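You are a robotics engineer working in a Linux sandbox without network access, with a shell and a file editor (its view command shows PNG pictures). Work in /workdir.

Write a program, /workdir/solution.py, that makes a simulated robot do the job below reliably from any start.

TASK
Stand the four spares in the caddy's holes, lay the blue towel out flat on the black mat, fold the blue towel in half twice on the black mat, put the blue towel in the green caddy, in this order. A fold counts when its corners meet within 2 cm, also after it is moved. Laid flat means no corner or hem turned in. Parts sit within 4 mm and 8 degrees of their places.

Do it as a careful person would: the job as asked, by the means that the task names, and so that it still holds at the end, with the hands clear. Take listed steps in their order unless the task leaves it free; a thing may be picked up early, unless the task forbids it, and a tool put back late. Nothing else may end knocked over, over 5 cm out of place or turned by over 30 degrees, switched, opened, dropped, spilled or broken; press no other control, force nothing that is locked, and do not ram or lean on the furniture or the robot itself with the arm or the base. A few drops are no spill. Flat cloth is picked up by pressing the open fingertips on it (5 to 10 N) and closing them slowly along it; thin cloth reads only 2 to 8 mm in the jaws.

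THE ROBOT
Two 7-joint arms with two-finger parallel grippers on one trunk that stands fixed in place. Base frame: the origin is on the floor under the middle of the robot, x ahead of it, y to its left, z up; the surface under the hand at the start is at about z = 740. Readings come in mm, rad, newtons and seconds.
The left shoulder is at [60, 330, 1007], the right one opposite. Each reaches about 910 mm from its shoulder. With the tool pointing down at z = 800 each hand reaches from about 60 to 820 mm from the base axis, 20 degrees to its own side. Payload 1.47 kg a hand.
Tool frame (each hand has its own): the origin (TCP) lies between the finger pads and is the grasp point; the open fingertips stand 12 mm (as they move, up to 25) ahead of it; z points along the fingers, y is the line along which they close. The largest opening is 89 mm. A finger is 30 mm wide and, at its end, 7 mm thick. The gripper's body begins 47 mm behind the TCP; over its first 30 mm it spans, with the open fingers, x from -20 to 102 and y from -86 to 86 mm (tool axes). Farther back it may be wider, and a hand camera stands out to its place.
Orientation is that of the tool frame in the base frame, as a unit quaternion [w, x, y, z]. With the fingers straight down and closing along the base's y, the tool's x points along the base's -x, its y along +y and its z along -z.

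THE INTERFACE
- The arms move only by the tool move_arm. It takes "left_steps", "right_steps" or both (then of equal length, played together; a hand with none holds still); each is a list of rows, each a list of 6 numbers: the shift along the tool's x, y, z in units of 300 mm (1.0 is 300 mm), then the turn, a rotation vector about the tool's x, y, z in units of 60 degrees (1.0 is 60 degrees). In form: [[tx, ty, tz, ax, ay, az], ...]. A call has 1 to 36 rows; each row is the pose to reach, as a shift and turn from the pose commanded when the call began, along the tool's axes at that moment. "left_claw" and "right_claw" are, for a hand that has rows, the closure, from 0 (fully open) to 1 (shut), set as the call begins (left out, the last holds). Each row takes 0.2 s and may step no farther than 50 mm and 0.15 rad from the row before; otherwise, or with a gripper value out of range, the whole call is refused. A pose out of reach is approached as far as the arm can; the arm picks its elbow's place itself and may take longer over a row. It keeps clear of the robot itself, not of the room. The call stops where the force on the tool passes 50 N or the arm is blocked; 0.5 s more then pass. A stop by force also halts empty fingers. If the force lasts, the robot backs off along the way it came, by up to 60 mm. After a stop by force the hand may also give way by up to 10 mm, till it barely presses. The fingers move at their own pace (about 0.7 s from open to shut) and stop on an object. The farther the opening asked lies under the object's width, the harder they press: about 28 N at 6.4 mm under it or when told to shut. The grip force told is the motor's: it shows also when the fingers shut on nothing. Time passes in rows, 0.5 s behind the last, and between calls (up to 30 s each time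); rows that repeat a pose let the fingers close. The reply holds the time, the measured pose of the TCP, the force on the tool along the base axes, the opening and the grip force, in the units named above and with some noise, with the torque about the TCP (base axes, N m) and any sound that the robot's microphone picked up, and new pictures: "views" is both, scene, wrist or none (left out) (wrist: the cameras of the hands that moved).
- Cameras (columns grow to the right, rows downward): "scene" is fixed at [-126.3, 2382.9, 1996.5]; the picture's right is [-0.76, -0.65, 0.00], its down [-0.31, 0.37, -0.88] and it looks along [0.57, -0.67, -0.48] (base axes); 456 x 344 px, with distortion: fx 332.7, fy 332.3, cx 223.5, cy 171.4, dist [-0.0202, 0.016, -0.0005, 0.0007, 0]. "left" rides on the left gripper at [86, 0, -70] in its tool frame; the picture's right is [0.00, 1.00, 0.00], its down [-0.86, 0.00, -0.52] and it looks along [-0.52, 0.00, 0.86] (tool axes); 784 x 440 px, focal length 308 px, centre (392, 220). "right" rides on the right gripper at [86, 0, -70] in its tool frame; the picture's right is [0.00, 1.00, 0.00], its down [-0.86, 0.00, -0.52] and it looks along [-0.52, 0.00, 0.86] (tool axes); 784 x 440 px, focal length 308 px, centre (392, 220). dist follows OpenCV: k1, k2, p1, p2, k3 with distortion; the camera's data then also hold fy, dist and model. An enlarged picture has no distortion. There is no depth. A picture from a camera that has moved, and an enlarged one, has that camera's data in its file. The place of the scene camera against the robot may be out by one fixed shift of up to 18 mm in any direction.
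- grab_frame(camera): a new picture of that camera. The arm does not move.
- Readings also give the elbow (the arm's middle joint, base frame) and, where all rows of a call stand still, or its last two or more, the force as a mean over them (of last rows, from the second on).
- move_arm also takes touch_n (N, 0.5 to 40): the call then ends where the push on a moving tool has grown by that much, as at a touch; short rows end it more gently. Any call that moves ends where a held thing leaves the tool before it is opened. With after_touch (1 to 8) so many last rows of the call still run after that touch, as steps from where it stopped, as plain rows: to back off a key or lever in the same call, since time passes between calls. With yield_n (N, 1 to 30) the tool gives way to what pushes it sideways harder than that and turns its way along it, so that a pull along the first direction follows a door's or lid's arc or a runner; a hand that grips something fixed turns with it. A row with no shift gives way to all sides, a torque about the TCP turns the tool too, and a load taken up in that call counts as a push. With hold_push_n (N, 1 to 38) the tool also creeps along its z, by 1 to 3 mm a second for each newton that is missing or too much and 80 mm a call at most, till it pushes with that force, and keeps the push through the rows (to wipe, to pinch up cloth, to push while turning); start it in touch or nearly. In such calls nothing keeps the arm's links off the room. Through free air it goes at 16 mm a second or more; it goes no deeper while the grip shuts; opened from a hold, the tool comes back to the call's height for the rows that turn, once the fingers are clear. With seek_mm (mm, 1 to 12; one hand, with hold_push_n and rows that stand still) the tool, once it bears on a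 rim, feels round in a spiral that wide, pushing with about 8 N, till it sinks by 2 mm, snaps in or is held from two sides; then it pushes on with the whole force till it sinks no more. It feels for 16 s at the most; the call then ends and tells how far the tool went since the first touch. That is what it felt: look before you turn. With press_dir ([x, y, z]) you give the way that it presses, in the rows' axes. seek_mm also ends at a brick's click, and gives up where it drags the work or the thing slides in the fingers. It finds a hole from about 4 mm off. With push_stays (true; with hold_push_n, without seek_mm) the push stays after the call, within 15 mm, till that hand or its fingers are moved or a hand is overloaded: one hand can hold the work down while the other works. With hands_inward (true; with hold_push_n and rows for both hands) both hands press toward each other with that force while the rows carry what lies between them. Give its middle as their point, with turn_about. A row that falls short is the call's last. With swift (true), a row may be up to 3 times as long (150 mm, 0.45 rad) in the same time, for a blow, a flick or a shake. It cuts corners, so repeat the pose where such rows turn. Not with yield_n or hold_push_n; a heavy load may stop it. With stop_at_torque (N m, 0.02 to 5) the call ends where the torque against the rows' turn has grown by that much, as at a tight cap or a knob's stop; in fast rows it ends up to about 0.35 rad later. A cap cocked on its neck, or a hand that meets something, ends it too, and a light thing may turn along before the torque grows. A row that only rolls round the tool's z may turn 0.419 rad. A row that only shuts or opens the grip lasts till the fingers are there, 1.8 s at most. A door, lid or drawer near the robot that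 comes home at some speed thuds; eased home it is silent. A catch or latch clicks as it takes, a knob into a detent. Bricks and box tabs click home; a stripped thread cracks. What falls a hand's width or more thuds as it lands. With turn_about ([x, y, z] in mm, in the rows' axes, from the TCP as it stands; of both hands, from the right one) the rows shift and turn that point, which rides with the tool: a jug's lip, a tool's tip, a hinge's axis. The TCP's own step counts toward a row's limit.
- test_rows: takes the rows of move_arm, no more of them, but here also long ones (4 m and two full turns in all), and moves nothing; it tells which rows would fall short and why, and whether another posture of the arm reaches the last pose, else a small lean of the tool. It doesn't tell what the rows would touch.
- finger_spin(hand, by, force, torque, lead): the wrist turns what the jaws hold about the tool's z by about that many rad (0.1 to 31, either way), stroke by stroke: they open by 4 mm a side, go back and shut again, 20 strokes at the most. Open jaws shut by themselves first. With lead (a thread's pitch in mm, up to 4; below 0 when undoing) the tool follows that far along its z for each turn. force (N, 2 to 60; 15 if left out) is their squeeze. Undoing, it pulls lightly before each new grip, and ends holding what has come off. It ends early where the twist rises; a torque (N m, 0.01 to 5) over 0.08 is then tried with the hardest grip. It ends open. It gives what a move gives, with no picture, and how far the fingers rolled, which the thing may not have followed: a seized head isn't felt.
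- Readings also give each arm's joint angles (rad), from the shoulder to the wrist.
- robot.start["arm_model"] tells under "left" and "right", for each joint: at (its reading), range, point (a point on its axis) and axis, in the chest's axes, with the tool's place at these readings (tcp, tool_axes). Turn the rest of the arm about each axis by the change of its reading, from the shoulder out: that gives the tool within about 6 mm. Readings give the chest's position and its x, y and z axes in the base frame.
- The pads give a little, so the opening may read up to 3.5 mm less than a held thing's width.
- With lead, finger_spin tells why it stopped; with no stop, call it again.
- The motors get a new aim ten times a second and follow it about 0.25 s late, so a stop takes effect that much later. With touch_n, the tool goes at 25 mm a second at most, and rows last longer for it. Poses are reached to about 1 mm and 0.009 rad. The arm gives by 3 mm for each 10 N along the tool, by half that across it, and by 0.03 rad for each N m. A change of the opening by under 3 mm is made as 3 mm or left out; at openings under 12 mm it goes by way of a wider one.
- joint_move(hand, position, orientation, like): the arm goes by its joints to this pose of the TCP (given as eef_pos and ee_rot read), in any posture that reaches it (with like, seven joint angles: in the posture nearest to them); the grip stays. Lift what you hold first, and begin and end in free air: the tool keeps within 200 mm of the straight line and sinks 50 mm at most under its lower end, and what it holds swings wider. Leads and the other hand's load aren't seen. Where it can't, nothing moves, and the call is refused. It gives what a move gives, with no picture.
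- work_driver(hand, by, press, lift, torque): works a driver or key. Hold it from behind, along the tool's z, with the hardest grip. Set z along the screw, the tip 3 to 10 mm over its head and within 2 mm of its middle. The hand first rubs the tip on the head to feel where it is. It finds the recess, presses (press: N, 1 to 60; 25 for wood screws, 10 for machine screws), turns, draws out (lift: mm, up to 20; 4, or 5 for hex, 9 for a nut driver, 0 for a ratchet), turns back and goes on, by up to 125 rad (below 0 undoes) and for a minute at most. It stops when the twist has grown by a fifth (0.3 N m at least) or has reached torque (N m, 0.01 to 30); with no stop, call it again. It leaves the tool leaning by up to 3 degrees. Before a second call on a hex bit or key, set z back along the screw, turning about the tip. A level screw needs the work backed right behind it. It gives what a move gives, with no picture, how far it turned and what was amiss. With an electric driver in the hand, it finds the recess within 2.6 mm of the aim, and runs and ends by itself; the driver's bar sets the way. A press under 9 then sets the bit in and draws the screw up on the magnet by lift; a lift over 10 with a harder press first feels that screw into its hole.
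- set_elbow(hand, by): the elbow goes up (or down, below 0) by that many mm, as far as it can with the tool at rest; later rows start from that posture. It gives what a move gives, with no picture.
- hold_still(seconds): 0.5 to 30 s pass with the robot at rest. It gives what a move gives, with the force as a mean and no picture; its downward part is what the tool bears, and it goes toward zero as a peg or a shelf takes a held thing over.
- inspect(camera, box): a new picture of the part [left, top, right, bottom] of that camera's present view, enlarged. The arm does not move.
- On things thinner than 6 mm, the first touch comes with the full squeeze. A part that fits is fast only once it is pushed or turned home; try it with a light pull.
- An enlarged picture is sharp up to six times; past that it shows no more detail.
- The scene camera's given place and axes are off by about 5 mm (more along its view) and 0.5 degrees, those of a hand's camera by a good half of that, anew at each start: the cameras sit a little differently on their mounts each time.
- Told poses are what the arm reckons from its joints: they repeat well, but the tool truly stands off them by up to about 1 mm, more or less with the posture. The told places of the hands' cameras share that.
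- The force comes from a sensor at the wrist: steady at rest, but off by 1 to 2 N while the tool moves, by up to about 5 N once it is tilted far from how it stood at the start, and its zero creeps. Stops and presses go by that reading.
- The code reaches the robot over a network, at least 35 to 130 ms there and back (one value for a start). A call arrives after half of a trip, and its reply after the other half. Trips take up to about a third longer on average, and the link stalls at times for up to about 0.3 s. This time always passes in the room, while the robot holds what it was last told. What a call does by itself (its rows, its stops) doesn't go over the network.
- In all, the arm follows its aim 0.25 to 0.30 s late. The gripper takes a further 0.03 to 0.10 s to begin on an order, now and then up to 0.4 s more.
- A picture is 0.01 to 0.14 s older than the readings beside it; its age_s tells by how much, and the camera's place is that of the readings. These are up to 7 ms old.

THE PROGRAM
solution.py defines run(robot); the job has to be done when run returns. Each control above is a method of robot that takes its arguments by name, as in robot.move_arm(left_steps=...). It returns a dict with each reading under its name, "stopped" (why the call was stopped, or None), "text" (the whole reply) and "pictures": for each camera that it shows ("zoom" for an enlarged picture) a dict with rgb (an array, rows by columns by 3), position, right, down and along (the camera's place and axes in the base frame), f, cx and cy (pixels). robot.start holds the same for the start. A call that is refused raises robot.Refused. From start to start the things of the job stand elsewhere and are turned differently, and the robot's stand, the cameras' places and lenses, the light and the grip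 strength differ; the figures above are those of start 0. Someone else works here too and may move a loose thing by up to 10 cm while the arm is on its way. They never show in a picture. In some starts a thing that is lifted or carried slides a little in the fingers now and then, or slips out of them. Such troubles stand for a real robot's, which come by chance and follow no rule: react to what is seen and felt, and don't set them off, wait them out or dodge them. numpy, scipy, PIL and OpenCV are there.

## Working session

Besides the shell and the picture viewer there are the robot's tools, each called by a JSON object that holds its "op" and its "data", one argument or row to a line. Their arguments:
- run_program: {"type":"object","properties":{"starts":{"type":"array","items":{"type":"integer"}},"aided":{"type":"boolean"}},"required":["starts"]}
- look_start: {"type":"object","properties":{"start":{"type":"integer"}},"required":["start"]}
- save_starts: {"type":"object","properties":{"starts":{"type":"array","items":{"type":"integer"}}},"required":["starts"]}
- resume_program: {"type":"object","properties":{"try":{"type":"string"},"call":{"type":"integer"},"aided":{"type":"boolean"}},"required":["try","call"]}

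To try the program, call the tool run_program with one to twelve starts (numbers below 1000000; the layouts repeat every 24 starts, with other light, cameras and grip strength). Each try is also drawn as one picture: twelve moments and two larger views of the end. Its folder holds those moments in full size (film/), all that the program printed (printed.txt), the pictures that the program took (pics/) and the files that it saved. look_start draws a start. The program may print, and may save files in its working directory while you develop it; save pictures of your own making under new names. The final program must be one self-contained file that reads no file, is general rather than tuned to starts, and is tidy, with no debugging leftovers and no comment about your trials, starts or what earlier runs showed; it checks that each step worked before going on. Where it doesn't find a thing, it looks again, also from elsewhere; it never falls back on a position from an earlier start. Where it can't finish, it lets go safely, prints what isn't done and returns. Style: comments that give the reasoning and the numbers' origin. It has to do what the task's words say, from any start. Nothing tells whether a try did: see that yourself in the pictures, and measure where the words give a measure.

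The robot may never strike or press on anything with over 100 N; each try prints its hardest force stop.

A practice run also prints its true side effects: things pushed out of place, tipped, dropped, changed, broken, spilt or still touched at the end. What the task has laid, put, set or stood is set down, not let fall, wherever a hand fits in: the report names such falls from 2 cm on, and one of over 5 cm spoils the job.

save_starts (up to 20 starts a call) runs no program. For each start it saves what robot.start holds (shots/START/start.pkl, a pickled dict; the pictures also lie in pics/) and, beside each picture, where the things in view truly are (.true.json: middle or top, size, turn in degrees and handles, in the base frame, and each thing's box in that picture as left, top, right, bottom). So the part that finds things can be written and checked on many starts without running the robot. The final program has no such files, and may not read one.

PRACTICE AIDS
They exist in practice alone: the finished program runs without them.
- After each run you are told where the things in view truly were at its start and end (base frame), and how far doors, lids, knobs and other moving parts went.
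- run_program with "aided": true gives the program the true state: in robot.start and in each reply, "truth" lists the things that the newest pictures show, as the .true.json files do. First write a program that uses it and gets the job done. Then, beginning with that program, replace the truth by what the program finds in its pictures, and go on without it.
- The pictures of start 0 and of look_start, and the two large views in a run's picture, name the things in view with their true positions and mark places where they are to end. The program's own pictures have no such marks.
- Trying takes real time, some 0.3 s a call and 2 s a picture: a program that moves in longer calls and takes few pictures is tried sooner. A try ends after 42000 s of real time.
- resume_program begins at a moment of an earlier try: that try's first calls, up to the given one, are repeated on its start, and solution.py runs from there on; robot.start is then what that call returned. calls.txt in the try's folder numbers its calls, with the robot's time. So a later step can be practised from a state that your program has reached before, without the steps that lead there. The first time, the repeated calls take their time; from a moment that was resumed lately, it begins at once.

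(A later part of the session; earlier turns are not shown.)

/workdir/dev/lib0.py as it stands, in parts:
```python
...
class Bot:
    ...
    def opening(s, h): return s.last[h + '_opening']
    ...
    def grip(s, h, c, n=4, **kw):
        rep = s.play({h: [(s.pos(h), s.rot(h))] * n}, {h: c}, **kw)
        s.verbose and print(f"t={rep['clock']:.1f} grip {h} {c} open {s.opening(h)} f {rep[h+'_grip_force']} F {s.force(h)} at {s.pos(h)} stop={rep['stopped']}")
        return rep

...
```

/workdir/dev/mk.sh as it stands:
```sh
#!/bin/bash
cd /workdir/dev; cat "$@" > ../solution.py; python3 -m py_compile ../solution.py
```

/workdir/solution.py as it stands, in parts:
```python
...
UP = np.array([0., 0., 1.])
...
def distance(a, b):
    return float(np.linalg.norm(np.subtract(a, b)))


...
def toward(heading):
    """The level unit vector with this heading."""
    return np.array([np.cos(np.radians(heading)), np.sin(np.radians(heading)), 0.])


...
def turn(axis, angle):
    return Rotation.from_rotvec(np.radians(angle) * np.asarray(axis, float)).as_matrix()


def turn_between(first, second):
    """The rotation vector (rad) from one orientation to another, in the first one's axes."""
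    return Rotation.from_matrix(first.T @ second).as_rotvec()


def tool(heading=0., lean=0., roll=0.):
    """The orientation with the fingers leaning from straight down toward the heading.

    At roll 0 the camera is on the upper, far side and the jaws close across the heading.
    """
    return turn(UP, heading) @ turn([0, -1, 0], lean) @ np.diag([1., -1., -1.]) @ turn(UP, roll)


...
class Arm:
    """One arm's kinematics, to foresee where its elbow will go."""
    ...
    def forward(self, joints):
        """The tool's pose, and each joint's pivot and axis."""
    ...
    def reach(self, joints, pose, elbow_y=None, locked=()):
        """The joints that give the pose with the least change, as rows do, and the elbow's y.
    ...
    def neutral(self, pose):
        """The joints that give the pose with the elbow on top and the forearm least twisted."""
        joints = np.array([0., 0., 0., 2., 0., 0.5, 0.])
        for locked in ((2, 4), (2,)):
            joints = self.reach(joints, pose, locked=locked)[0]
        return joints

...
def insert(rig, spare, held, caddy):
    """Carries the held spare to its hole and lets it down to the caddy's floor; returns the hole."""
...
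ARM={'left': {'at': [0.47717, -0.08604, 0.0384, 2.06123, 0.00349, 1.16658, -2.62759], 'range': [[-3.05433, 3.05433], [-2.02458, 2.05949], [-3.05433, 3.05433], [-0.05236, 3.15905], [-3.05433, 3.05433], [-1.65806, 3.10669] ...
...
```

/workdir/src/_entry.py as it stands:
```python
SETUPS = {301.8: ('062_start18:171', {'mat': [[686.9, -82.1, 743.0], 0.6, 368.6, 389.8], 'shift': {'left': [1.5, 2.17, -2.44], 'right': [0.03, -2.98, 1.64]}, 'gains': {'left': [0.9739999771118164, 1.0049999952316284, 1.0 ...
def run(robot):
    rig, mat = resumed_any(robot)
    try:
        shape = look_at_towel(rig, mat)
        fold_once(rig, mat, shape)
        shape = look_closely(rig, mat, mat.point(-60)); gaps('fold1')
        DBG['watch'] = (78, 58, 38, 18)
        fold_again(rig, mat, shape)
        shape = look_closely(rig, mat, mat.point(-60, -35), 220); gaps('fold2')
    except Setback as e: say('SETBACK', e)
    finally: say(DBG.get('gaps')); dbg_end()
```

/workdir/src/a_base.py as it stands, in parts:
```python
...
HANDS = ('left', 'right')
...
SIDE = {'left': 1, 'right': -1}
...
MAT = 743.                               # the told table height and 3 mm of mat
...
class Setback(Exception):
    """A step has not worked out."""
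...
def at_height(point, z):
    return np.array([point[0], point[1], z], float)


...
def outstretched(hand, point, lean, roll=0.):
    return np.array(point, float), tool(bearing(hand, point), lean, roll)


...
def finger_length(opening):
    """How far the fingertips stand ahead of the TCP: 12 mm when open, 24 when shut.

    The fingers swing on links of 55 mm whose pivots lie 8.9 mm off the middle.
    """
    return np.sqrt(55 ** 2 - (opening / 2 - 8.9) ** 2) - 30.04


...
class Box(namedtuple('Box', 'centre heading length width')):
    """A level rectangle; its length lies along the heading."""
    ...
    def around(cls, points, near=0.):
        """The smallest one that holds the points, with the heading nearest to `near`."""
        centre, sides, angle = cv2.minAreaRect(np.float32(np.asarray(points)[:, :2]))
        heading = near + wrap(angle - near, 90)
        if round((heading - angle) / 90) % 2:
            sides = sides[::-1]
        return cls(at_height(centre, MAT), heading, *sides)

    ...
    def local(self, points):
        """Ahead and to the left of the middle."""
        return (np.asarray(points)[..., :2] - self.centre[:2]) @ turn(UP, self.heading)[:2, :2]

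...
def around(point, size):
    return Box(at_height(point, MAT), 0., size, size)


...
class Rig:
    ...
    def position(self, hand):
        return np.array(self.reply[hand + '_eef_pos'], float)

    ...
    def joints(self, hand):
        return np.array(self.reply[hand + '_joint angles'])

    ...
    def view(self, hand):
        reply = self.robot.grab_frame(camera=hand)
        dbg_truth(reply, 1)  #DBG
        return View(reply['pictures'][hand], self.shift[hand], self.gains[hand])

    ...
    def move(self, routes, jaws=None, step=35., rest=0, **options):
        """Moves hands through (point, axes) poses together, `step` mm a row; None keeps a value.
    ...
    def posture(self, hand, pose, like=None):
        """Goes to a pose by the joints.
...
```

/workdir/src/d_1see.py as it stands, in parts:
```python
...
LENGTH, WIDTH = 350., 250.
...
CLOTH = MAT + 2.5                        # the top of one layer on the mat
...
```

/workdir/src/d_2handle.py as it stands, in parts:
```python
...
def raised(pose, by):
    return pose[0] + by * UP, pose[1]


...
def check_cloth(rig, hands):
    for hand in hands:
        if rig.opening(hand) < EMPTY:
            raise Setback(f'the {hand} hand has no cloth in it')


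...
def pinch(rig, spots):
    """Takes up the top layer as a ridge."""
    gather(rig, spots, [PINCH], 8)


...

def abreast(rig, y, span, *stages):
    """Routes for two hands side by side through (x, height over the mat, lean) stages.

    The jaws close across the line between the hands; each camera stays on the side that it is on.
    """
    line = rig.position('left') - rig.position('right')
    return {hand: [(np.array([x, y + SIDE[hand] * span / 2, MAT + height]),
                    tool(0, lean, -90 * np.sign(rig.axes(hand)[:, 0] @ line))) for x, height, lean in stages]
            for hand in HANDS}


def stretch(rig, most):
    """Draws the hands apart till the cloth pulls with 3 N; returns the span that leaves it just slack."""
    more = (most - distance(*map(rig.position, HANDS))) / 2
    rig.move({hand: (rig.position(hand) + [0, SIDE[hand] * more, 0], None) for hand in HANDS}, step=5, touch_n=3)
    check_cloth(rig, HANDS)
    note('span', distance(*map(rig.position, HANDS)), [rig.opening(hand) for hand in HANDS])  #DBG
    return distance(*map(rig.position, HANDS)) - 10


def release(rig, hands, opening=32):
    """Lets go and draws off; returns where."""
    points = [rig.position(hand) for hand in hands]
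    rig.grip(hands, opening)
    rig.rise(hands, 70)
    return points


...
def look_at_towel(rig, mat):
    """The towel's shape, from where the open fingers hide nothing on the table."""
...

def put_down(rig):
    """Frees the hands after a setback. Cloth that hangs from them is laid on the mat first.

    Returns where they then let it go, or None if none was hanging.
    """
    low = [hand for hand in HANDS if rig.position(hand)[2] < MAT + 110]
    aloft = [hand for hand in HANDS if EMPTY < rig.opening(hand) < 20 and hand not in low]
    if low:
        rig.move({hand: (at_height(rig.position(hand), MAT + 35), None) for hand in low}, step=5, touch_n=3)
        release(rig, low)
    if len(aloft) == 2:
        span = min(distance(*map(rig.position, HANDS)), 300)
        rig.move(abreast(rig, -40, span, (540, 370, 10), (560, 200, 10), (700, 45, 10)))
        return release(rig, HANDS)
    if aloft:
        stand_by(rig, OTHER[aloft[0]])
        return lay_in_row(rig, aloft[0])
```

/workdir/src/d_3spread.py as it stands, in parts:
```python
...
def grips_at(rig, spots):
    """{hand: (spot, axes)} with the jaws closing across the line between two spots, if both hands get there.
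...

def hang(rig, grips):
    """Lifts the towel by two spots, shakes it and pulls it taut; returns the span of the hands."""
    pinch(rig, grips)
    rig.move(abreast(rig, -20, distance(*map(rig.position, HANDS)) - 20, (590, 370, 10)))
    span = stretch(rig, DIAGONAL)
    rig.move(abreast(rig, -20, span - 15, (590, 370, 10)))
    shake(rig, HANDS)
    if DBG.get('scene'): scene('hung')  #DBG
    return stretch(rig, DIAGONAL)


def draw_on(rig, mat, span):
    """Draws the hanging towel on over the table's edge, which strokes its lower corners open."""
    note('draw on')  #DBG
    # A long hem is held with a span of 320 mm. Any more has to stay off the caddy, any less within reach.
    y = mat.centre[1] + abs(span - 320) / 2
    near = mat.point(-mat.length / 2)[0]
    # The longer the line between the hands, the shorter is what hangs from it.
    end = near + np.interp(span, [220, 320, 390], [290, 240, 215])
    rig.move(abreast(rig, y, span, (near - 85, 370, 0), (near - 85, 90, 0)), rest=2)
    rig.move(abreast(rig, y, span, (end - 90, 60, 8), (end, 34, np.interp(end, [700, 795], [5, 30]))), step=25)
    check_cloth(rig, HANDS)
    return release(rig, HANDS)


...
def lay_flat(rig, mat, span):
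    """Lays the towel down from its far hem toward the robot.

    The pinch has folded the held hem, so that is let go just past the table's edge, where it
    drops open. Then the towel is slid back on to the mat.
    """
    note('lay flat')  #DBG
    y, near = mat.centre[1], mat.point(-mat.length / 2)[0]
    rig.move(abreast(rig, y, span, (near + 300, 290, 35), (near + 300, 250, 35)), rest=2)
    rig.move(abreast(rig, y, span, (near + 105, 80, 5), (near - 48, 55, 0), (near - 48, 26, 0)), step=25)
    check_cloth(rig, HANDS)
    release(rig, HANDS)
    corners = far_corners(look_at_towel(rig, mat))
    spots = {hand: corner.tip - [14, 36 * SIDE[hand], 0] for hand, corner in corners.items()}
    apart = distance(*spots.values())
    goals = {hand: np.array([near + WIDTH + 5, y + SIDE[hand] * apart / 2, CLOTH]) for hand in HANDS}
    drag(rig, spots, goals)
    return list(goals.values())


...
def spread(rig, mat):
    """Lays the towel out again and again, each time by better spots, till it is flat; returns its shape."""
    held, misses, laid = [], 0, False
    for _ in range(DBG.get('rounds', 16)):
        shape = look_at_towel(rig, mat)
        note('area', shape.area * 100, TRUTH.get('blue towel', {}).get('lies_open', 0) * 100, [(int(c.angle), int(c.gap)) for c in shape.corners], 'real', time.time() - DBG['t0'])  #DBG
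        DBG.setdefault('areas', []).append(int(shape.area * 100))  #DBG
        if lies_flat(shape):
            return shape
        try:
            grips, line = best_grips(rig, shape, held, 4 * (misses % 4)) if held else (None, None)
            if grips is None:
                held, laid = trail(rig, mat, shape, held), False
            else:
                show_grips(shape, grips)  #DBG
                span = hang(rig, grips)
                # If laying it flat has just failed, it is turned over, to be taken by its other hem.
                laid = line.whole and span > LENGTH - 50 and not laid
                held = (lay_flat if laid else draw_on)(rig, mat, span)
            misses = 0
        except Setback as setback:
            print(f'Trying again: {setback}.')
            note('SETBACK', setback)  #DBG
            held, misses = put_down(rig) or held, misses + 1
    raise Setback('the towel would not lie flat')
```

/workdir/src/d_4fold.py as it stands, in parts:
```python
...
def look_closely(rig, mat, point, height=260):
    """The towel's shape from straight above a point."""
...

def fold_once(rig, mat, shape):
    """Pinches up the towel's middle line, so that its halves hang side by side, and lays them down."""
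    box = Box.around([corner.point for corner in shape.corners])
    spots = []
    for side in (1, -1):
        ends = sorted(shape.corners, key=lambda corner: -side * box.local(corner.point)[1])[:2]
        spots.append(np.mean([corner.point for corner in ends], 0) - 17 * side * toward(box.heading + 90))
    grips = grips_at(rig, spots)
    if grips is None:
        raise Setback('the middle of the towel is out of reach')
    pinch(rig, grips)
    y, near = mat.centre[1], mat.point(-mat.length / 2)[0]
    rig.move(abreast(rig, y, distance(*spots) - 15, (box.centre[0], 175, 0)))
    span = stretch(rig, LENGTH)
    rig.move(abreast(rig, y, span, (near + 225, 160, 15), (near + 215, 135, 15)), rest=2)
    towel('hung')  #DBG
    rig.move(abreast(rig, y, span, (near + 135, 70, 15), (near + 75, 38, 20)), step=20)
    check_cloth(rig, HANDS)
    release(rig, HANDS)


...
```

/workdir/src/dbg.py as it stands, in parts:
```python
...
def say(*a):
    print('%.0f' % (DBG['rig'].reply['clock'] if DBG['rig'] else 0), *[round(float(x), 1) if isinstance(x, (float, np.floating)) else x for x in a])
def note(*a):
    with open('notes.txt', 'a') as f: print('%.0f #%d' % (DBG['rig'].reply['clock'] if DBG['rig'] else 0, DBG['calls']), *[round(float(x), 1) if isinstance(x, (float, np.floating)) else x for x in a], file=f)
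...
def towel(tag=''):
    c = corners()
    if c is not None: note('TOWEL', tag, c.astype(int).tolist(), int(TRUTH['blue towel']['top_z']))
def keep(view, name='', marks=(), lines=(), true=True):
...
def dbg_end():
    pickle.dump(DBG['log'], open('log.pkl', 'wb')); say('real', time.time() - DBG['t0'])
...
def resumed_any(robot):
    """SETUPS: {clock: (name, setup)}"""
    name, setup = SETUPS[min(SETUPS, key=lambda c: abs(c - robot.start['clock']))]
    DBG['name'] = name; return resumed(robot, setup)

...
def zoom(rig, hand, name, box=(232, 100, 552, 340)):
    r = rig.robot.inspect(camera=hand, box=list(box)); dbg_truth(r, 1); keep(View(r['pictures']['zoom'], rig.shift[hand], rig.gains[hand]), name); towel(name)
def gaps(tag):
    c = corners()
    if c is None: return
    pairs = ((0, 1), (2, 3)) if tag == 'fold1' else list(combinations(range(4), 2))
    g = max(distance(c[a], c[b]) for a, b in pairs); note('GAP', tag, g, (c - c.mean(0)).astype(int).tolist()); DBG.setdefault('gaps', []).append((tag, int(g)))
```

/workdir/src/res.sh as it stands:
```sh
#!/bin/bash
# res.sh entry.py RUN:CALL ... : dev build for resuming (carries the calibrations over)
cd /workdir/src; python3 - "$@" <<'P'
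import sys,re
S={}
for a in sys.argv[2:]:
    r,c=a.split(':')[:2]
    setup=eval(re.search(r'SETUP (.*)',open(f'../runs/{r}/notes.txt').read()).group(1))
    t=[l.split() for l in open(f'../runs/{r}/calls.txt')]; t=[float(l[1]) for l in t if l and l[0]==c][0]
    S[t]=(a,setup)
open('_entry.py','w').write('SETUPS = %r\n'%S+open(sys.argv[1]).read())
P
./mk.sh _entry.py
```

View /tmp/a.png

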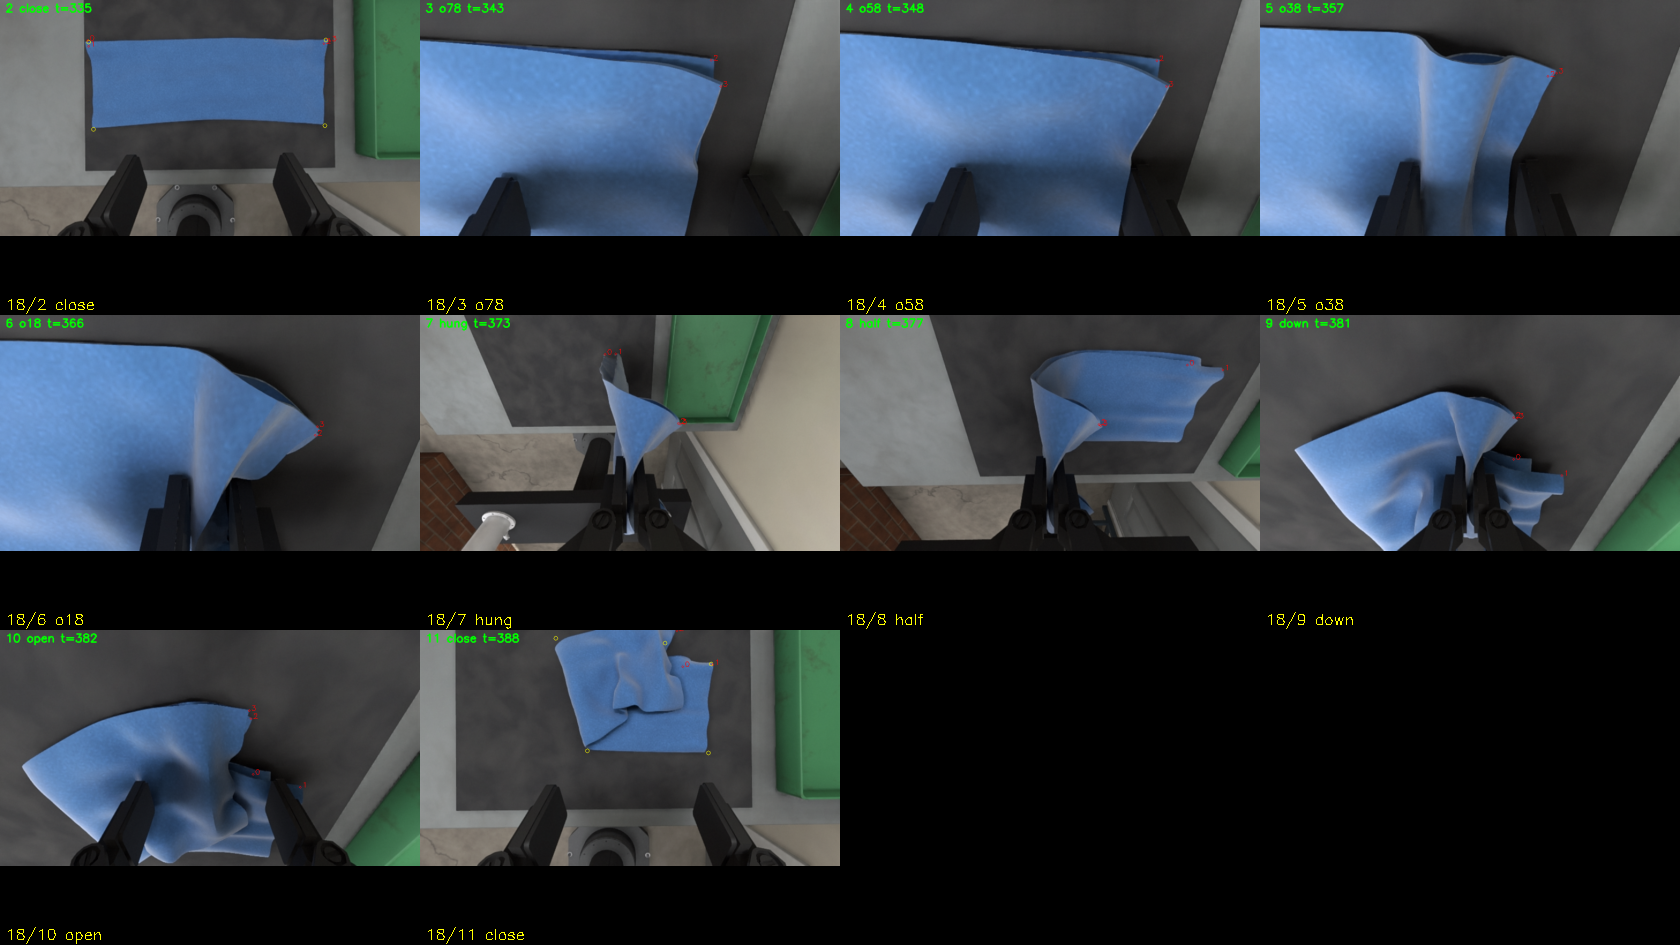

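```bash
cd /workdir/dev; cat mock.py | head -60; cat > k8.py <<'P'
import sys; sys.path.insert(0,'/workdir')
from solution import *
np.set_printoptions(precision=2)
for hand,sg in (('right',1),('left',-1),('right',-1)):
    arm=Arm(ARM[hand],np.array(ARM['chest']))
    th=22*sg; n=toward(th); u=toward(th+90)*sg
    C=np.array([447,-85+sg*150,742.]); M=C-175*u
    p0=C-15*u-6*n
    path=[]
    start=(p0-60*n+200*UP,tool(th,30,0))
    j=arm.neutral(start); print(hand,sg,'start',j)
    ways=[(p0-70*n+110*UP,tool(th,60,-90*sg)),(p0-60*n,tool(th,80,-90*sg)),(p0,tool(th,80,-90*sg))]
    for f in range(20,181,20):
        ways.append((M-6*n+160*np.cos(np.radians(f))*u+(130*np.sin(np.radians(f))+25*(f>150))*UP,tool(th,np.interp(f,[0,40,130,180],[80,90,90,55]),(f-90)*sg)))
    cur=start
    for w in ways:
        sp=turn_between(cur[1],w[1])
        for k in np.arange(1,11)/10:
            pose=(cur[0]+(w[0]-cur[0])*k,cur[1]@Rotation.from_rotvec(sp*k).as_matrix()); j,e=arm.reach(j,pose)
        cur=w; f=arm.forward(j); print(w[0].round(),j,f[2][3].round(),round(distance(f[0],w[0])))
P
python3 k8.py
```

```text
# kinematic stand-in for smoke tests: no pictures of its own
import pickle,numpy as np
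class Mock:
    class Refused(Exception): pass
    def __init__(s,G,start=0):
        s.G=G; s.start=pickle.load(open(f'/workdir/shots/{start}/start.pkl','rb')); s.t=0
        s.arm={h:G['Arm'](s.start['arm_model'][h],np.array(s.start['chest position'])) for h in('left','right')}
        s.q={h:np.array(s.start[h+'_joint angles']) for h in s.arm}; s.o={h:88.8 for h in s.arm}; s.lo=0; s.err=0; s.jump=0
    def rep(s):
        r=dict(clock=s.t,stopped=None)
        for h in s.arm:
            p,R,pv,_=s.arm[h].forward(s.q[h]); x,y,z,w=s.G['Rotation'].from_matrix(R).as_quat()
            r.update({h+'_eef_pos':p,h+'_ee_rot':[w,x,y,z],h+'_joint angles':s.q[h],h+'_elbow':pv[3],h+'_opening':s.o[h],h+'_ft_force':[0,0,0],h+'_ft_torque':[0,0,0]})
        return r
    def joint_move(s,hand,position,orientation,like):
        w,x,y,z=orientation; s.q[hand]=s.arm[hand].reach(np.array(like),(np.array(position),s.G['Rotation'].from_quat([x,y,z,w]).as_matrix()))[0]; s.t+=2; return s.rep()
    def set_elbow(s,hand,by):
        a=s.arm[hand]; q=s.q[hand]; pose=a.forward(q)[:2]
        for d in (8,-8):
            for _ in range(60):
                e=a.forward(q)[2][3]; q2=a.reach(q,pose,e[1]+d)[0]
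                if a.forward(q2)[2][3][2]<=e[2]+0.01: break
                q=q2
        s.q[hand]=q; return s.rep()
    def move_arm(s,**k):
        for h in s.arm:
            if h+'_steps' not in k: continue
            p,R=s.arm[h].forward(s.q[h])[:2]
            if h+'_claw' in k: s.o[h]=88.8*(1-k[h+'_claw'])
            for r in k[h+'_steps']:
                pose=(p+R@r[:3]*300,R@s.G['Rotation'].from_rotvec(np.radians(np.array(r[3:])*60)).as_matrix())
                q,e=s.arm[h].reach(s.q[h],pose); s.jump=max(s.jump,np.abs(q-s.q[h]).max()); s.q[h]=q
                P,Q=s.arm[h].forward(q)[:2]; s.err=max(s.err,np.linalg.norm(P-pose[0]),200*np.linalg.norm(s.G['turn_between'](Q,pose[1])))
                if h=='right': s.lo=min(s.lo,e)
            n=len(k[h+'_steps'])
        s.t+=.2*n+.5; return s.rep()
    def show(s,tag):
        print(tag,'err %.1f jump %.2f elbow %.0f'%(s.err,s.jump,s.lo),{h:s.q[h].round(2).tolist() for h in s.q}); s.lo=s.err=s.jump=0
right 1 start [ 0.86 -0.15  0.    2.45 -0.58  0.43  0.96]
[382.  23. 852.] [ 0.84  0.06  0.15  2.57 -2.23  0.68  1.1 ] [ 101. -273. 1296.] 0
[391.  26. 742.] [ 0.97  0.68  0.16  2.5  -2.42  1.48  1.51] [ 180. -140. 1202.] 0
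[447.  49. 742.] [ 0.91  0.72  0.1   2.35 -2.52  1.37  1.47] [ 198. -144. 1194.] 0
[451.  40. 786.] [ 0.85  0.62  0.15  2.43 -2.54  1.45  1.8 ] [ 194. -165. 1216.] 0
[461.  14. 826.] [ 0.78  0.53  0.16  2.53 -2.61  1.53  2.15] [ 191. -189. 1234.] 0
[477. -25. 855.] [ 0.66  0.39  0.15  2.63 -2.72  1.47  2.51] [ 180. -226. 1259.] 0
[497. -74. 870.] [ 0.54  0.29  0.11  2.7  -2.88  1.43  2.9 ] [ 173. -256. 1272.] 0
[ 517. -125.  870.] [-0.24  0.34  0.62  2.73 -3.05  1.43  3.05] [ 202. -334. 1269.] 28
[ 537. -174.  855.] [-0.89  0.57  0.96  2.75 -3.05  1.32  3.05] [ 209. -447. 1237.] 100
[ 553. -213.  826.] [-1.36  1.2   1.12  2.62 -3.05  0.9   3.05] [ 166. -595. 1093.] 87
[ 563. -239.  811.] [-1.74  2.04  1.13  2.47 -2.9   0.63  1.98] [  66. -586.  855.] 0
[ 567. -248.  767.] [-1.69  2.06  1.17  2.45 -2.65  0.86  2.15] [  78. -583.  851.] 0
left -1 start [ 1.08  0.29  0.    1.89 -0.58  0.62  1.12]
[ 382. -193.  852.] [ 1.32  0.44 -0.16  2.05 -1.83  0.64  0.86] [ 111.  165. 1250.] 0
[ 391. -196.  742.] [ 1.43  0.88 -0.16  1.94 -2.11  1.11  1.35] [ 104.   75. 1154.] 0
[ 447. -219.  742.] [ 1.35  0.95 -0.19  1.77 -2.16  1.01  1.32] [ 129.   70. 1134.] 0
[ 451. -210.  786.] [ 1.34  0.86 -0.18  1.87 -2.21  1.11  1.67] [ 128.   83. 1159.] 0
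[ 461. -184.  826.] [ 1.31  0.76 -0.17  1.99 -2.28  1.22  2.05] [ 131.  101. 1183.] 0
[ 477. -145.  855.] [ 1.24  0.63 -0.16  2.13 -2.37  1.22  2.42] [ 138.  131. 1214.] 0
[497. -96. 870.] [ 1.15  0.52 -0.17  2.26 -2.48  1.23  2.81] [ 147.  160. 1235.] 0
[517. -45. 870.] [ 0.54  0.48  0.31  2.38 -2.7   1.35  3.05] [ 206.  224. 1244.] 0
[537.   4. 855.] [-0.28  0.78  0.9   2.45 -3.05  1.47  3.05] [ 292.  353. 1192.] 7
[553.  43. 826.] [-0.65  1.06  1.07  2.45 -3.05  1.27  3.05] [ 302.  456. 1127.] 42
[563.  69. 811.] [-0.9   1.33  1.23  2.4  -3.04  1.01  3.05] [ 279.  524. 1060.] 0
[567.  78. 767.] [-0.93  1.51  1.26  2.32 -2.76  0.97  3.05] [ 276.  535. 1007.] 0
right -1 start [ 0.57 -0.57  0.    2.75 -0.65  0.75  1.39]
[ 382. -193.  852.] [-0.44 -1.07  1.7   3.01  0.19  0.09  3.05] [-153. -172. 1142.] 0
[ 391. -196.  742.] [-0.25 -1.86  2.51  2.64  1.11  0.43  3.05] [-193. -234.  884.] 0
[ 447. -219.  742.] [-0.54 -1.94  2.49  2.56  1.32  0.19  2.82] [-144. -169.  863.] 0
[ 451. -210.  786.] [-0.51 -1.94  2.42  2.62  1.14  0.21  2.57] [-149. -173.  866.] 0
[ 461. -184.  826.] [-0.51 -1.97  2.3   2.62  0.94  0.26  2.31] [-144. -171.  860.] 0
[ 477. -145.  855.] [-0.62 -1.93  2.11  2.56  0.76  0.26  1.96] [-129. -139.  879.] 0
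[497. -96. 870.] [-0.73 -1.9   1.95  2.44  0.57  0.3   1.67] [-108. -113.  893.] 0
[517. -45. 870.] [-0.85 -1.88  1.84  2.26  0.39  0.37  1.42] [-83. -90. 905.] 0
[537.   4. 855.] [-0.97 -1.85  1.8   2.05  0.23  0.46  1.19] [-54. -71. 914.] 0
[553.  43. 826.] [-1.11 -1.71  1.83  1.87  0.1   0.5   0.89] [-22. -49. 954.] 0
[563.  69. 811.] [-1.26 -1.42  1.93  1.78 -0.01  0.48  0.48] [  18.  -36. 1032.] 0
[567.  78. 767.] [-1.46 -1.22  2.14  1.71 -0.1   0.46  0.09] [  71.  -42. 1081.] 0
```

```bash
cd /workdir/dev; python3 - <<'P'
s=open('k8.py').read()
s=s.replace("(('right',1),('left',-1),('right',-1))","(('right',1),('left',-1))")
s=s.replace("start=(p0-60*n+200*UP,tool(th,30,0))","q=np.array([470,p0[1]-sg*40,950]); start=outstretched(hand,q,25)")
s=s.replace("ways=[(p0-70*n+110*UP,tool(th,60,-90*sg)),","ways=[outstretched(hand,q,90),(p0-70*n+110*UP,tool(th,80,-90*sg)),")
open('k8.py','w').write(s)
P
python3 k8.py
```

```text
right 1 start [ 0.69 -0.02  0.    2.29  0.    0.44 -0.  ]
[470.   9. 950.] [ 0.69  0.61  0.    2.54  0.   -1.58 -0.  ] [ 223. -196. 1217.] 0
[382.  23. 852.] [ 1.32  0.81 -0.09  2.52  0.85 -1.47 -1.38] [ 126.  -91. 1172.] 0
[391.  26. 742.] [ 1.3   1.21 -0.09  2.25  0.84 -1.54 -1.27] [ 143.  -50. 1062.] 0
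[447.  49. 742.] [ 1.25  1.22 -0.17  2.11  0.75 -1.42 -1.32] [ 161.  -55. 1059.] 0
[451.  40. 786.] [ 1.16  1.14 -0.12  2.17  0.71 -1.54 -1.03] [ 181.  -69. 1082.] 0
[461.  14. 826.] [ 1.07  1.08 -0.12  2.25  0.63 -1.66 -0.68] [ 200.  -84. 1100.] 0
[477. -25. 855.] [ 1.07  0.99 -0.24  2.39  0.55 -1.66 -0.24] [ 201.  -96. 1126.] 0
[497. -74. 870.] [ 1.13  1.   -0.46  2.49  0.45 -1.66  0.3 ] [ 197.  -95. 1127.] 1
[ 517. -125.  870.] [ 1.25  1.19 -0.76  2.52  0.4  -1.66  0.98] [ 186.  -70. 1080.] 1
[ 537. -174.  855.] [ 1.29  1.53 -0.96  2.49  0.45 -1.66  1.71] [182. -59. 988.] 0
[ 553. -213.  826.] [ 1.23  1.71 -1.07  2.45  0.34 -1.66  2.23] [199. -75. 942.] 1
[ 563. -239.  811.] [ 1.11  1.58 -1.18  2.44 -0.09 -1.65  2.5 ] [233. -89. 983.] 0
[ 567. -248.  767.] [ 1.04  1.46 -1.17  2.38 -0.41 -1.51  2.76] [ 251. -102. 1019.] 0
left -1 start [0.89 0.35 0.   1.79 0.   0.56 0.  ]
[ 470. -179.  950.] [ 0.89  0.76  0.    2.11 -0.   -1.3   0.  ] [ 211.  143. 1183.] 0
[ 382. -193.  852.] [ 1.66  1.01 -0.29  1.87  1.2  -1.06 -1.73] [  52.   54. 1120.] 0
[ 391. -196.  742.] [ 1.61  1.35 -0.27  1.61  1.21 -1.08 -1.65] [  64.   33. 1021.] 0
[ 447. -219.  742.] [ 1.52  1.43 -0.32  1.41  1.2  -0.98 -1.73] [ 93.  34. 998.] 0
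[ 451. -210.  786.] [ 1.49  1.34 -0.3   1.51  1.11 -1.09 -1.35] [ 100.   36. 1025.] 0
[ 461. -184.  826.] [ 1.43  1.25 -0.27  1.66  1.   -1.22 -0.94] [ 116.   41. 1052.] 0
[ 477. -145.  855.] [ 1.33  1.1  -0.23  1.87  0.86 -1.3  -0.53] [ 140.   57. 1094.] 0
[497. -96. 870.] [ 1.19  1.   -0.18  2.04  0.71 -1.39 -0.13] [ 171.   79. 1122.] 0
[517. -45. 870.] [ 1.03  0.96 -0.14  2.15  0.56 -1.48  0.26] [ 206.  103. 1132.] 0
[537.   4. 855.] [ 0.85  0.99 -0.1   2.19  0.41 -1.57  0.62] [ 245.  127. 1123.] 0
[553.  43. 826.] [ 0.68  0.97 -0.04  2.25  0.26 -1.52  0.93] [ 273.  161. 1128.] 0
[563.  69. 811.] [ 0.51  0.8   0.05  2.38  0.17 -1.25  1.19] [ 274.  207. 1174.] 0
[567.  78. 767.] [ 0.38  0.75  0.16  2.37  0.19 -0.95  1.44] [ 278.  233. 1186.] 0
```

```bash
cd /workdir/dev; cat > k8.py <<'P'
import sys; sys.path.insert(0,'/workdir')
from solution import *
np.set_printoptions(precision=2)
for hand,sg,al in (('right',1,25),('right',1,40),('left',-1,20)):
    arm=Arm(ARM[hand],np.array(ARM['chest']))
    th=22*sg; n=toward(th); u=toward(th+90)*sg
    C=np.array([447,-85+sg*150,742.]); M=C-175*u
    p0=C-8*u+4*n
    q=np.array([470,p0[1]-sg*40,950]); start=outstretched(hand,q,25)
    j=arm.neutral(start); print(hand,sg,'start',j)
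    def ax(f,tilt): return turn(n,f*sg)@tool(th-al*sg,90-tilt,-90*sg)
    d=toward(th-al*sg)
    ways=[outstretched(hand,q,75),(p0-50*d+110*UP,ax(0,25)),(p0-50*d,ax(0,20)),(p0,ax(0,20))]
    for f in range(20,181,20):
        ways.append((M+4*n+167*np.cos(np.radians(f))*u+(130*np.sin(np.radians(f))+25*(f>150))*UP,ax(f,np.interp(f,[0,90,180],[20,0,-35]))))
    cur=start
    for w in ways:
        sp=turn_between(cur[1],w[1])
        for k in np.arange(1,11)/10:
            pose=(cur[0]+(w[0]-cur[0])*k,cur[1]@Rotation.from_rotvec(sp*k).as_matrix()); j,e=arm.reach(j,pose)
        cur=w; f=arm.forward(j); print(w[0].round(),w[1][:,2],j,f[2][3].round(),round(distance(f[0],w[0])))
P
python3 k8.py
```

```text
right 1 start [ 0.71 -0.    0.    2.26  0.    0.44 -0.  ]
[470.  19. 950.] [ 0.74  0.63 -0.26] [ 0.7   0.34  0.    2.63  0.   -1.14 -0.  ] [ 173. -234. 1266.] 0
[404.  62. 852.] [ 0.91 -0.05 -0.42] [ 1.42  0.78 -0.06  1.97  1.64 -1.07 -2.02] [ 101.  -91. 1179.] 0
[404.  62. 742.] [ 0.94 -0.05 -0.34] [ 1.45  1.15 -0.09  1.8   1.55 -1.13 -1.76] [  99.  -44. 1078.] 0
[454.  59. 742.] [ 0.94 -0.05 -0.34] [ 1.39  1.18 -0.15  1.75  1.49 -1.06 -1.79] [ 121.  -46. 1072.] 0
[457.  50. 786.] [ 0.92  0.06 -0.39] [ 1.36  0.94 -0.15  2.04  1.28 -1.   -1.35] [ 124.  -70. 1137.] 0
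[468.  23. 826.] [ 0.9   0.15 -0.41] [ 1.25  0.74 -0.13  2.3   1.01 -1.01 -0.93] [ 141. -109. 1189.] 0
[485. -18. 855.] [ 0.88  0.24 -0.42] [ 1.06  0.57 -0.11  2.5   0.71 -1.05 -0.53] [ 164. -157. 1226.] 0
[505. -69. 870.] [ 0.85  0.31 -0.42] [ 0.81  0.47 -0.1   2.64  0.36 -1.09 -0.14] [ 188. -205. 1245.] 0
[ 527. -123.  870.] [ 0.84  0.34 -0.43] [ 0.55  0.45 -0.11  2.68  0.03 -1.12  0.21] [ 212. -244. 1248.] 0
[ 548. -173.  855.] [ 0.81  0.36 -0.46] [ 0.31  0.48 -0.11  2.65 -0.24 -1.1   0.55] [ 236. -280. 1242.] 0
[ 564. -214.  826.] [ 0.76  0.4  -0.51] [ 0.08  0.56 -0.09  2.56 -0.52 -1.04  0.89] [ 261. -320. 1227.] 0
[ 575. -241.  811.] [ 0.67  0.48 -0.56] [-0.15  0.61 -0.04  2.42 -0.88 -0.92  1.31] [ 267. -364. 1218.] 0
[ 579. -251.  767.] [ 0.56  0.6  -0.57] [-0.32  0.8   0.02  2.18 -1.23 -0.88  1.74] [ 295. -406. 1173.] 0
right 1 start [ 0.71 -0.    0.    2.26  0.    0.44 -0.  ]
[470.  19. 950.] [ 0.74  0.63 -0.26] [ 0.7   0.34  0.    2.63  0.   -1.14 -0.  ] [ 173. -234. 1266.] 0
[406.  75. 852.] [ 0.86 -0.28 -0.42] [ 1.34  0.98  0.    1.51  1.9  -1.28 -2.25] [ 123.  -66. 1128.] 0
[406.  75. 742.] [ 0.89 -0.29 -0.34] [ 1.37  1.33 -0.03  1.3   1.86 -1.29 -2.1 ] [ 120.  -39. 1026.] 0
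[454.  59. 742.] [ 0.89 -0.29 -0.34] [ 1.31  1.33 -0.07  1.31  1.81 -1.22 -2.11] [ 141.  -44. 1027.] 0
[457.  50. 786.] [ 0.87 -0.18 -0.46] [ 1.32  1.01 -0.1   1.69  1.75 -1.02 -1.79] [ 134.  -64. 1118.] 0
[468.  23. 826.] [ 0.83 -0.05 -0.55] [ 1.32  0.73 -0.16  2.02  1.58 -0.82 -1.42] [ 127. -106. 1191.] 0
[485. -18. 855.] [ 0.79  0.08 -0.61] [ 1.22  0.47 -0.19  2.34  1.22 -0.68 -0.94] [ 130. -166. 1245.] 0
[505. -69. 870.] [ 0.74  0.22 -0.64] [ 0.89  0.26 -0.12  2.59  0.63 -0.62 -0.38] [ 144. -236. 1277.] 0
[ 527. -123.  870.] [ 0.69  0.33 -0.64] [ 0.44  0.21 -0.05  2.68 -0.09 -0.62  0.21] [ 163. -285. 1283.] 0
[ 548. -173.  855.] [ 0.64  0.41 -0.65] [ 0.06  0.31  0.    2.59 -0.65 -0.66  0.71] [ 198. -322. 1271.] 0
[ 564. -214.  826.] [ 0.58  0.5  -0.64] [-0.23  0.49  0.07  2.4  -1.08 -0.7   1.14] [ 240. -368. 1241.] 0
[ 575. -241.  811.] [ 0.49  0.61 -0.63] [-0.37  0.66  0.1   2.14 -1.5  -0.76  1.67] [ 267. -406. 1208.] 0
[ 579. -251.  767.] [ 0.38  0.72 -0.57] [-0.38  0.92  0.06  1.86 -1.71 -0.91  2.03] [ 307. -426. 1144.] 0
left -1 start [0.9  0.38 0.   1.76 0.   0.57 0.  ]
[ 470. -189.  950.] [ 0.6  -0.76 -0.26] [ 0.9   0.56  0.    2.19 -0.   -0.92  0.  ] [ 184.  173. 1227.] 0
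[ 404. -227.  852.] [ 0.91 -0.03 -0.42] [ 1.48  1.28 -0.19  0.86  2.04 -1.11 -2.72] [  96.   37. 1043.] 0
[ 404. -227.  742.] [ 0.94 -0.03 -0.34] [ 1.36  1.63  0.16  0.61  1.57 -1.25 -2.54] [111.  45. 938.] 9
[ 454. -229.  742.] [ 0.94 -0.03 -0.34] [ 1.29  1.62  0.11  0.61  1.57 -1.17 -2.56] [133.  49. 940.] 19
[ 457. -220.  786.] [ 0.92 -0.14 -0.36] [ 1.34  1.9   0.25 -0.05  1.66 -1.12 -2.76] [107.  74. 863.] 40
[ 468. -193.  826.] [ 0.9  -0.22 -0.36] [ 3.05  1.66  1.62 -0.05  2.69 -1.66 -3.05] [-235.  357.  983.] 1161
[ 485. -152.  855.] [ 0.89 -0.29 -0.35] [ 3.05 -2.02  3.05 -0.05  2.98 -1.66 -3.05] [299. 355. 832.] 630
[ 505. -101.  870.] [ 0.88 -0.33 -0.34] [ 3.05 -2.02  3.05 -0.05  3.05 -1.66 -3.05] [299. 355. 832.] 579
[527. -47. 870.] [ 0.87 -0.34 -0.35] [ 3.05 -2.02  3.05 -0.05  3.05 -1.66 -3.04] [299. 355. 832.] 535
[548.   3. 855.] [ 0.86 -0.34 -0.39] [ 3.05 -2.02  3.05 -0.05  3.05 -1.66 -2.84] [299. 355. 832.] 488
[564.  44. 826.] [ 0.81 -0.36 -0.46] [ 3.05 -2.02  3.05 -0.05  3.05 -1.66 -2.65] [299. 355. 832.] 442
[575.  71. 811.] [ 0.73 -0.43 -0.53] [ 3.05 -2.02  3.05 -0.05  3.05 -1.66 -2.52] [299. 355. 832.] 416
[579.  81. 767.] [ 0.61 -0.55 -0.57] [ 3.05 -2.02  3.05 -0.05  3.05 -1.66 -2.4 ] [299. 355. 832.] 387
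```

```bash
cd /workdir/src; python3 - <<'P'
s=open('d_2handle.py').read()
a=s.index('def abreast('); b=s.index('def stretch(')
new='''def abreast(rig, base, span, *stages):
    """Routes for two hands side by side through (ahead of the base, height over the mat, lean) stages.

    The jaws close across the line between the hands; each camera stays on the side that it is on.
    """
    line = rig.position('left') - rig.position('right')
    return {hand: [(base.point(ahead, SIDE[hand] * span / 2, MAT + height),
                    tool(base.heading, lean, -90 * np.sign(rig.axes(hand)[:, 0] @ line))) for ahead, height, lean in stages]
            for hand in HANDS}


def front_of(mat, left=0.):
    """A base for two hands at the middle of the mat's near edge."""
    return around(mat.point(-mat.length / 2, left), 0)


'''
s=s[:a]+new+s[b:]
s=s.replace("def put_down(rig):","def put_down(rig, mat):").replace("abreast(rig, -40, span, (540, 370, 10), (560, 200, 10), (700, 45, 10))","abreast(rig, front_of(mat, 45), span, (35, 370, 10), (55, 200, 10), (195, 45, 10))")
open('d_2handle.py','w').write(s)
s=open('d_3spread.py').read()
s=s.replace("def hang(rig, grips):","def hang(rig, mat, grips):").replace("span = hang(rig, grips)","span = hang(rig, mat, grips)").replace("put_down(rig)","put_down(rig, mat)")
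s=s.replace("abreast(rig, -20, distance(*map(rig.position, HANDS)) - 20, (590, 370, 10))","abreast(rig, front_of(mat, 65), distance(*map(rig.position, HANDS)) - 20, (85, 370, 10))")
s=s.replace("abreast(rig, -20, span - 15, (590, 370, 10))","abreast(rig, front_of(mat, 65), span - 15, (85, 370, 10))")
s=s.replace("""    y = mat.centre[1] + abs(span - 320) / 2
    near = mat.point(-mat.length / 2)[0]
""","""    base = front_of(mat, abs(span - 320) / 2)
""").replace("end = near + np.interp(span, [220, 320, 390], [290, 240, 215])","end = np.interp(span, [220, 320, 390], [290, 240, 215])")
s=s.replace("abreast(rig, y, span, (near - 85, 370, 0), (near - 85, 90, 0))","abreast(rig, base, span, (-85, 370, 0), (-85, 90, 0))")
s=s.replace("abreast(rig, y, span, (end - 90, 60, 8), (end, 34, np.interp(end, [700, 795], [5, 30])))","abreast(rig, base, span, (end - 90, 60, 8), (end, 34, np.interp(end, [195, 290], [5, 30])))")
s=s.replace("""    y, near = mat.centre[1], mat.point(-mat.length / 2)[0]
    rig.move(abreast(rig, y, span, (near + 300, 290, 35), (near + 300, 250, 35)), rest=2)
    rig.move(abreast(rig, y, span, (near + 105, 80, 5), (near - 48, 55, 0), (near - 48, 26, 0)), step=25)""","""    base = front_of(mat)
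    rig.move(abreast(rig, base, span, (300, 290, 35), (300, 250, 35)), rest=2)
    rig.move(abreast(rig, base, span, (105, 80, 5), (-48, 55, 0), (-48, 26, 0)), step=25)""")
s=s.replace("np.array([near + WIDTH + 5, y + SIDE[hand] * apart / 2, CLOTH])","base.point(WIDTH + 5, SIDE[hand] * apart / 2, CLOTH)")
open('d_3spread.py','w').write(s)
s=open('d_4fold.py').read()
a=s.index('def fold_once(')
s=s[:a]+'''SKEW = 21                     # the once folded towel lies this far askew, with one corner over the table's edge
OVERHANG = 34


def fold_once(rig, mat, edge, shape):
    """Pinches up the towel's middle line, so that its halves hang side by side, and lays them down."""
    box = Box.around([corner.point for corner in shape.corners])
    spots = []
    for side in (1, -1):
        ends = sorted(shape.corners, key=lambda corner: -side * box.local(corner.point)[1])[:2]
        spots.append(np.mean([corner.point for corner in ends], 0) - 17 * side * toward(box.heading + 90))
    grips = grips_at(rig, spots)
    if grips is None:
        raise Setback('the middle of the towel is out of reach')
    pinch(rig, grips)
    rig.move(abreast(rig, box, distance(*spots) - 15, (0, 175, 0)))
    span = stretch(rig, LENGTH)
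    hem = Box(np.array([edge - OVERHANG + LENGTH / 2 * toward(SKEW)[1], mat.centre[1] - 12, MAT]), SKEW, 0, 0)
    rig.move(abreast(rig, hem, span, (-25, 160, 0), (-15, 135, -5)), rest=2)
    towel('hung')  #DBG
    rig.move(abreast(rig, hem, span, (62, 70, -10), (120, 38, -15)), step=20)
    check_cloth(rig, HANDS)
    towel('down')  #DBG
    release(rig, HANDS)


def fold_again(rig, mat, edge, shape):
    strip = Box.around(shape.outline, SKEW)
    across, along = toward(strip.heading), toward(strip.heading + 90)
    target = min(shape.corners, key=lambda corner: strip.local(corner.point).sum()).point
    corner = target + LENGTH * along
    middle = (corner + target) / 2
    note('target', target, 'corner', corner, strip)  #DBG
    heading = strip.heading - DBG.get('alpha', 15)
    spot = corner - 15 * along
    spot = at_height(spot + (edge - 4 - spot[0]) / across[0] * across, MAT - 1)

    def pose(angle, tilt, lift=0.):
        """The hand's pose with the upper half turned by the angle."""
        axes = turn(across, angle) @ tool(heading, 90 - tilt, -90)
        reach = (spot - middle) @ along
        point = spot + (np.cos(np.radians(angle)) - 1) * reach * along + (DBG.get('arc', 0.85) * reach * np.sin(np.radians(angle)) + lift) * UP
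        return point - finger_length(0) * axes[:, 2], axes

    grasp = pose(0, 15)
    before = grasp[0] - 45 * toward(heading), grasp[1]
    high = np.array([470, 0, MAT + 210])
    rig.posture('right', outstretched('right', high, 25))
    rig.move({'right': outstretched('right', high, 75)}, 60)
    note('bent', rig.joints('right').round(2).tolist())  #DBG
    rig.move({'right': [raised(before, 110), before]}, rest=1)
    note('before', rig.joints('right').round(2).tolist(), rig.reply['right_elbow'])  #DBG
    keep(rig.view('right'), 'before')  #DBG
    rig.move({'right': grasp}, step=5, touch_n=3)
    note('at', rig.position('right') - grasp[0], rig.stopped)  #DBG
    zoom(rig, 'right', 'at')  #DBG
    rig.grip('right', 0)
    note('held', rig.opening('right'), rig.reply['right_ft_force'])  #DBG
    zoom(rig, 'right', 'held')  #DBG
    check_cloth(rig, ['right'])
    for angles in ((15, 30, 45, 60), (75, 90, 105), (120, 135, 150), (165, 175), (180,)):
        rig.move({'right': [pose(angle, np.interp(angle, [0, 90, 130, 180], [15, 0, 0, -32]), np.interp(angle, [120, 180], [0, 16])) for angle in angles]}, step=20)
        note('turn', angles[-1], rig.joints('right').round(2).tolist(), rig.reply['right_elbow'], rig.reply['right_ft_force'])  #DBG
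        keep(rig.view('right'), 'turn'); towel()  #DBG
    rig.grip('right', 16)
    rig.move({'right': [(rig.position('right') - 40 * rig.axes('right')[:, 2], None), (rig.position('right') + [-60, 0, 120], None)]})
    keep(rig.view('right'), 'free'); towel()  #DBG
    rig.move({'right': [outstretched('right', high, 75), outstretched('right', high, 25)]})
    note('back', rig.joints('right').round(2).tolist())  #DBG
'''
open('d_4fold.py','w').write(s)
P
cat > e2.py <<'P'
def run(robot):
    rig, mat = resumed_any(robot)
    try:
        shape = look_at_towel(rig, mat)
        fold_once(rig, mat, 480, shape)
        shape = look_closely(rig, mat, mat.point(-100), 280); gaps('fold1')
        fold_again(rig, mat, 480, shape)
        shape = look_closely(rig, mat, mat.point(-70, -70), 220); gaps('fold2')
    except Setback as e: say('SETBACK', e)
    finally: say(DBG.get('gaps')); dbg_end()
P
./res.sh e2.py 062_start18:171
```

```text
(no output)
```

{"op": "resume_program", "data": {
  "try": "062_start18",
  "call": 171,
  "aided": true
}}

```text
start 18: the program ran to its end; ended at 345 s after 23 calls; force stops 0; side effects: none; picture: runs/065_start18/film.png
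truly, at the start (base frame, mm): grease pot middle [747.0, -139.0, 770.0], turned -97.0 degrees; oil phial middle [660.0, -145.0, 785.0], turned -76.0 degrees; plug carton middle [686.0, -212.0, 780.0], turned -85.0 degrees; tube spanner middle [609.0, -142.0, 778.0], turned -120.0 degrees; blue towel middle [727.0, 218.0, 759.0], its own corners [[699.0, 221.0, 741.0], [672.0, 152.0, 765.0], [665.0, 182.0, 772.0], [830.0, 277.0, 741.0]], 23% lying open; black mat top [690.0, -85.0, 743.0], turned -90.0 degrees; green caddy top [648.0, -405.0, 744.0], turned -90.0 degrees; green caddy middle [675.0, -405.0, 757.0], turned -90.0 degrees
truly, at the end (base frame, mm): grease pot middle [795.0, -340.0, 771.0], turned -107.0 degrees; oil phial middle [796.0, -392.0, 786.0], turned -84.0 degrees; plug carton middle [795.0, -434.0, 781.0], turned -89.0 degrees; tube spanner middle [795.0, -473.0, 779.0], turned -150.0 degrees; blue towel middle [563.0, -74.0, 745.0], its own corners [[455.0, 72.0, 718.0], [458.0, 74.0, 725.0], [574.0, -259.0, 744.0], [581.0, -260.0, 744.0]], 50% lying open; black mat top [690.0, -85.0, 743.0], turned -90.0 degrees; green caddy top [648.0, -405.0, 744.0], turned -90.0 degrees
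346 SETBACK the right hand did not reach [408.  46. 748.]
346 [('fold1', 7)]
346 real 100.5
```

```bash
cd /workdir/dev; cat ../runs/065_start18/notes.txt | tail -n +5; python3 tc.py 065 . 4 420 1:
```

```text
320 #10 TOWEL pinched [[749, 95, 744], [536, 96, 744], [533, -261, 744], [749, -261, 752]] 787
323 #12 span 334.2 [2.4, 2.4]
326 #13 TOWEL hung [[445, 65, 738], [436, 65, 744], [554, -263, 744], [562, -261, 747]] 862
328 #14 TOWEL down [[453, 72, 721], [457, 74, 727], [574, -259, 744], [581, -260, 744]] 766
338 #20 TOWEL  [[455, 72, 718], [458, 74, 725], [574, -259, 744], [581, -260, 744]] 756
338 #20 box Box(centre=array([564.3, -72.7, 743. ]), heading=21.948598861694336, length=137.41775512695312, width=365.8919372558594)
338 #20 GAP fold1 7.9 [[-62, 165, -14], [-59, 167, -7], [57, -165, 11], [64, -166, 11]]
338 #20 target [ 576.9 -266.1  745.5] corner [446.1  58.5 745.5] Box(centre=array([564.3, -72.7, 743. ]), heading=21.948598861694336, length=137.41775512695312, width=365.8919372558594)
342 #22 bent [0.75, 0.31, -0.08, 2.68, -0.02, -1.15, 0.03]
4
```

View /tmp/a.png

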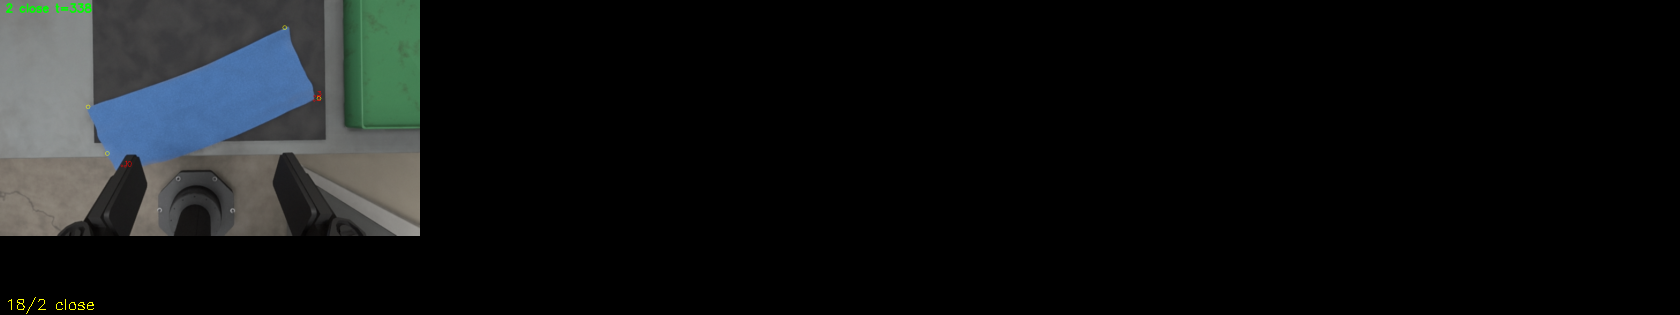

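```bash
cd /workdir/runs/065_start18; tail -3 calls.txt | cut -c1-300; ls film | tail -3
```

```text
192 339.7 s joint_move
193 341.7 s move_arm
194 345.5 s move_arm
09_336s.png
10_345s.png
11_345s.png
```

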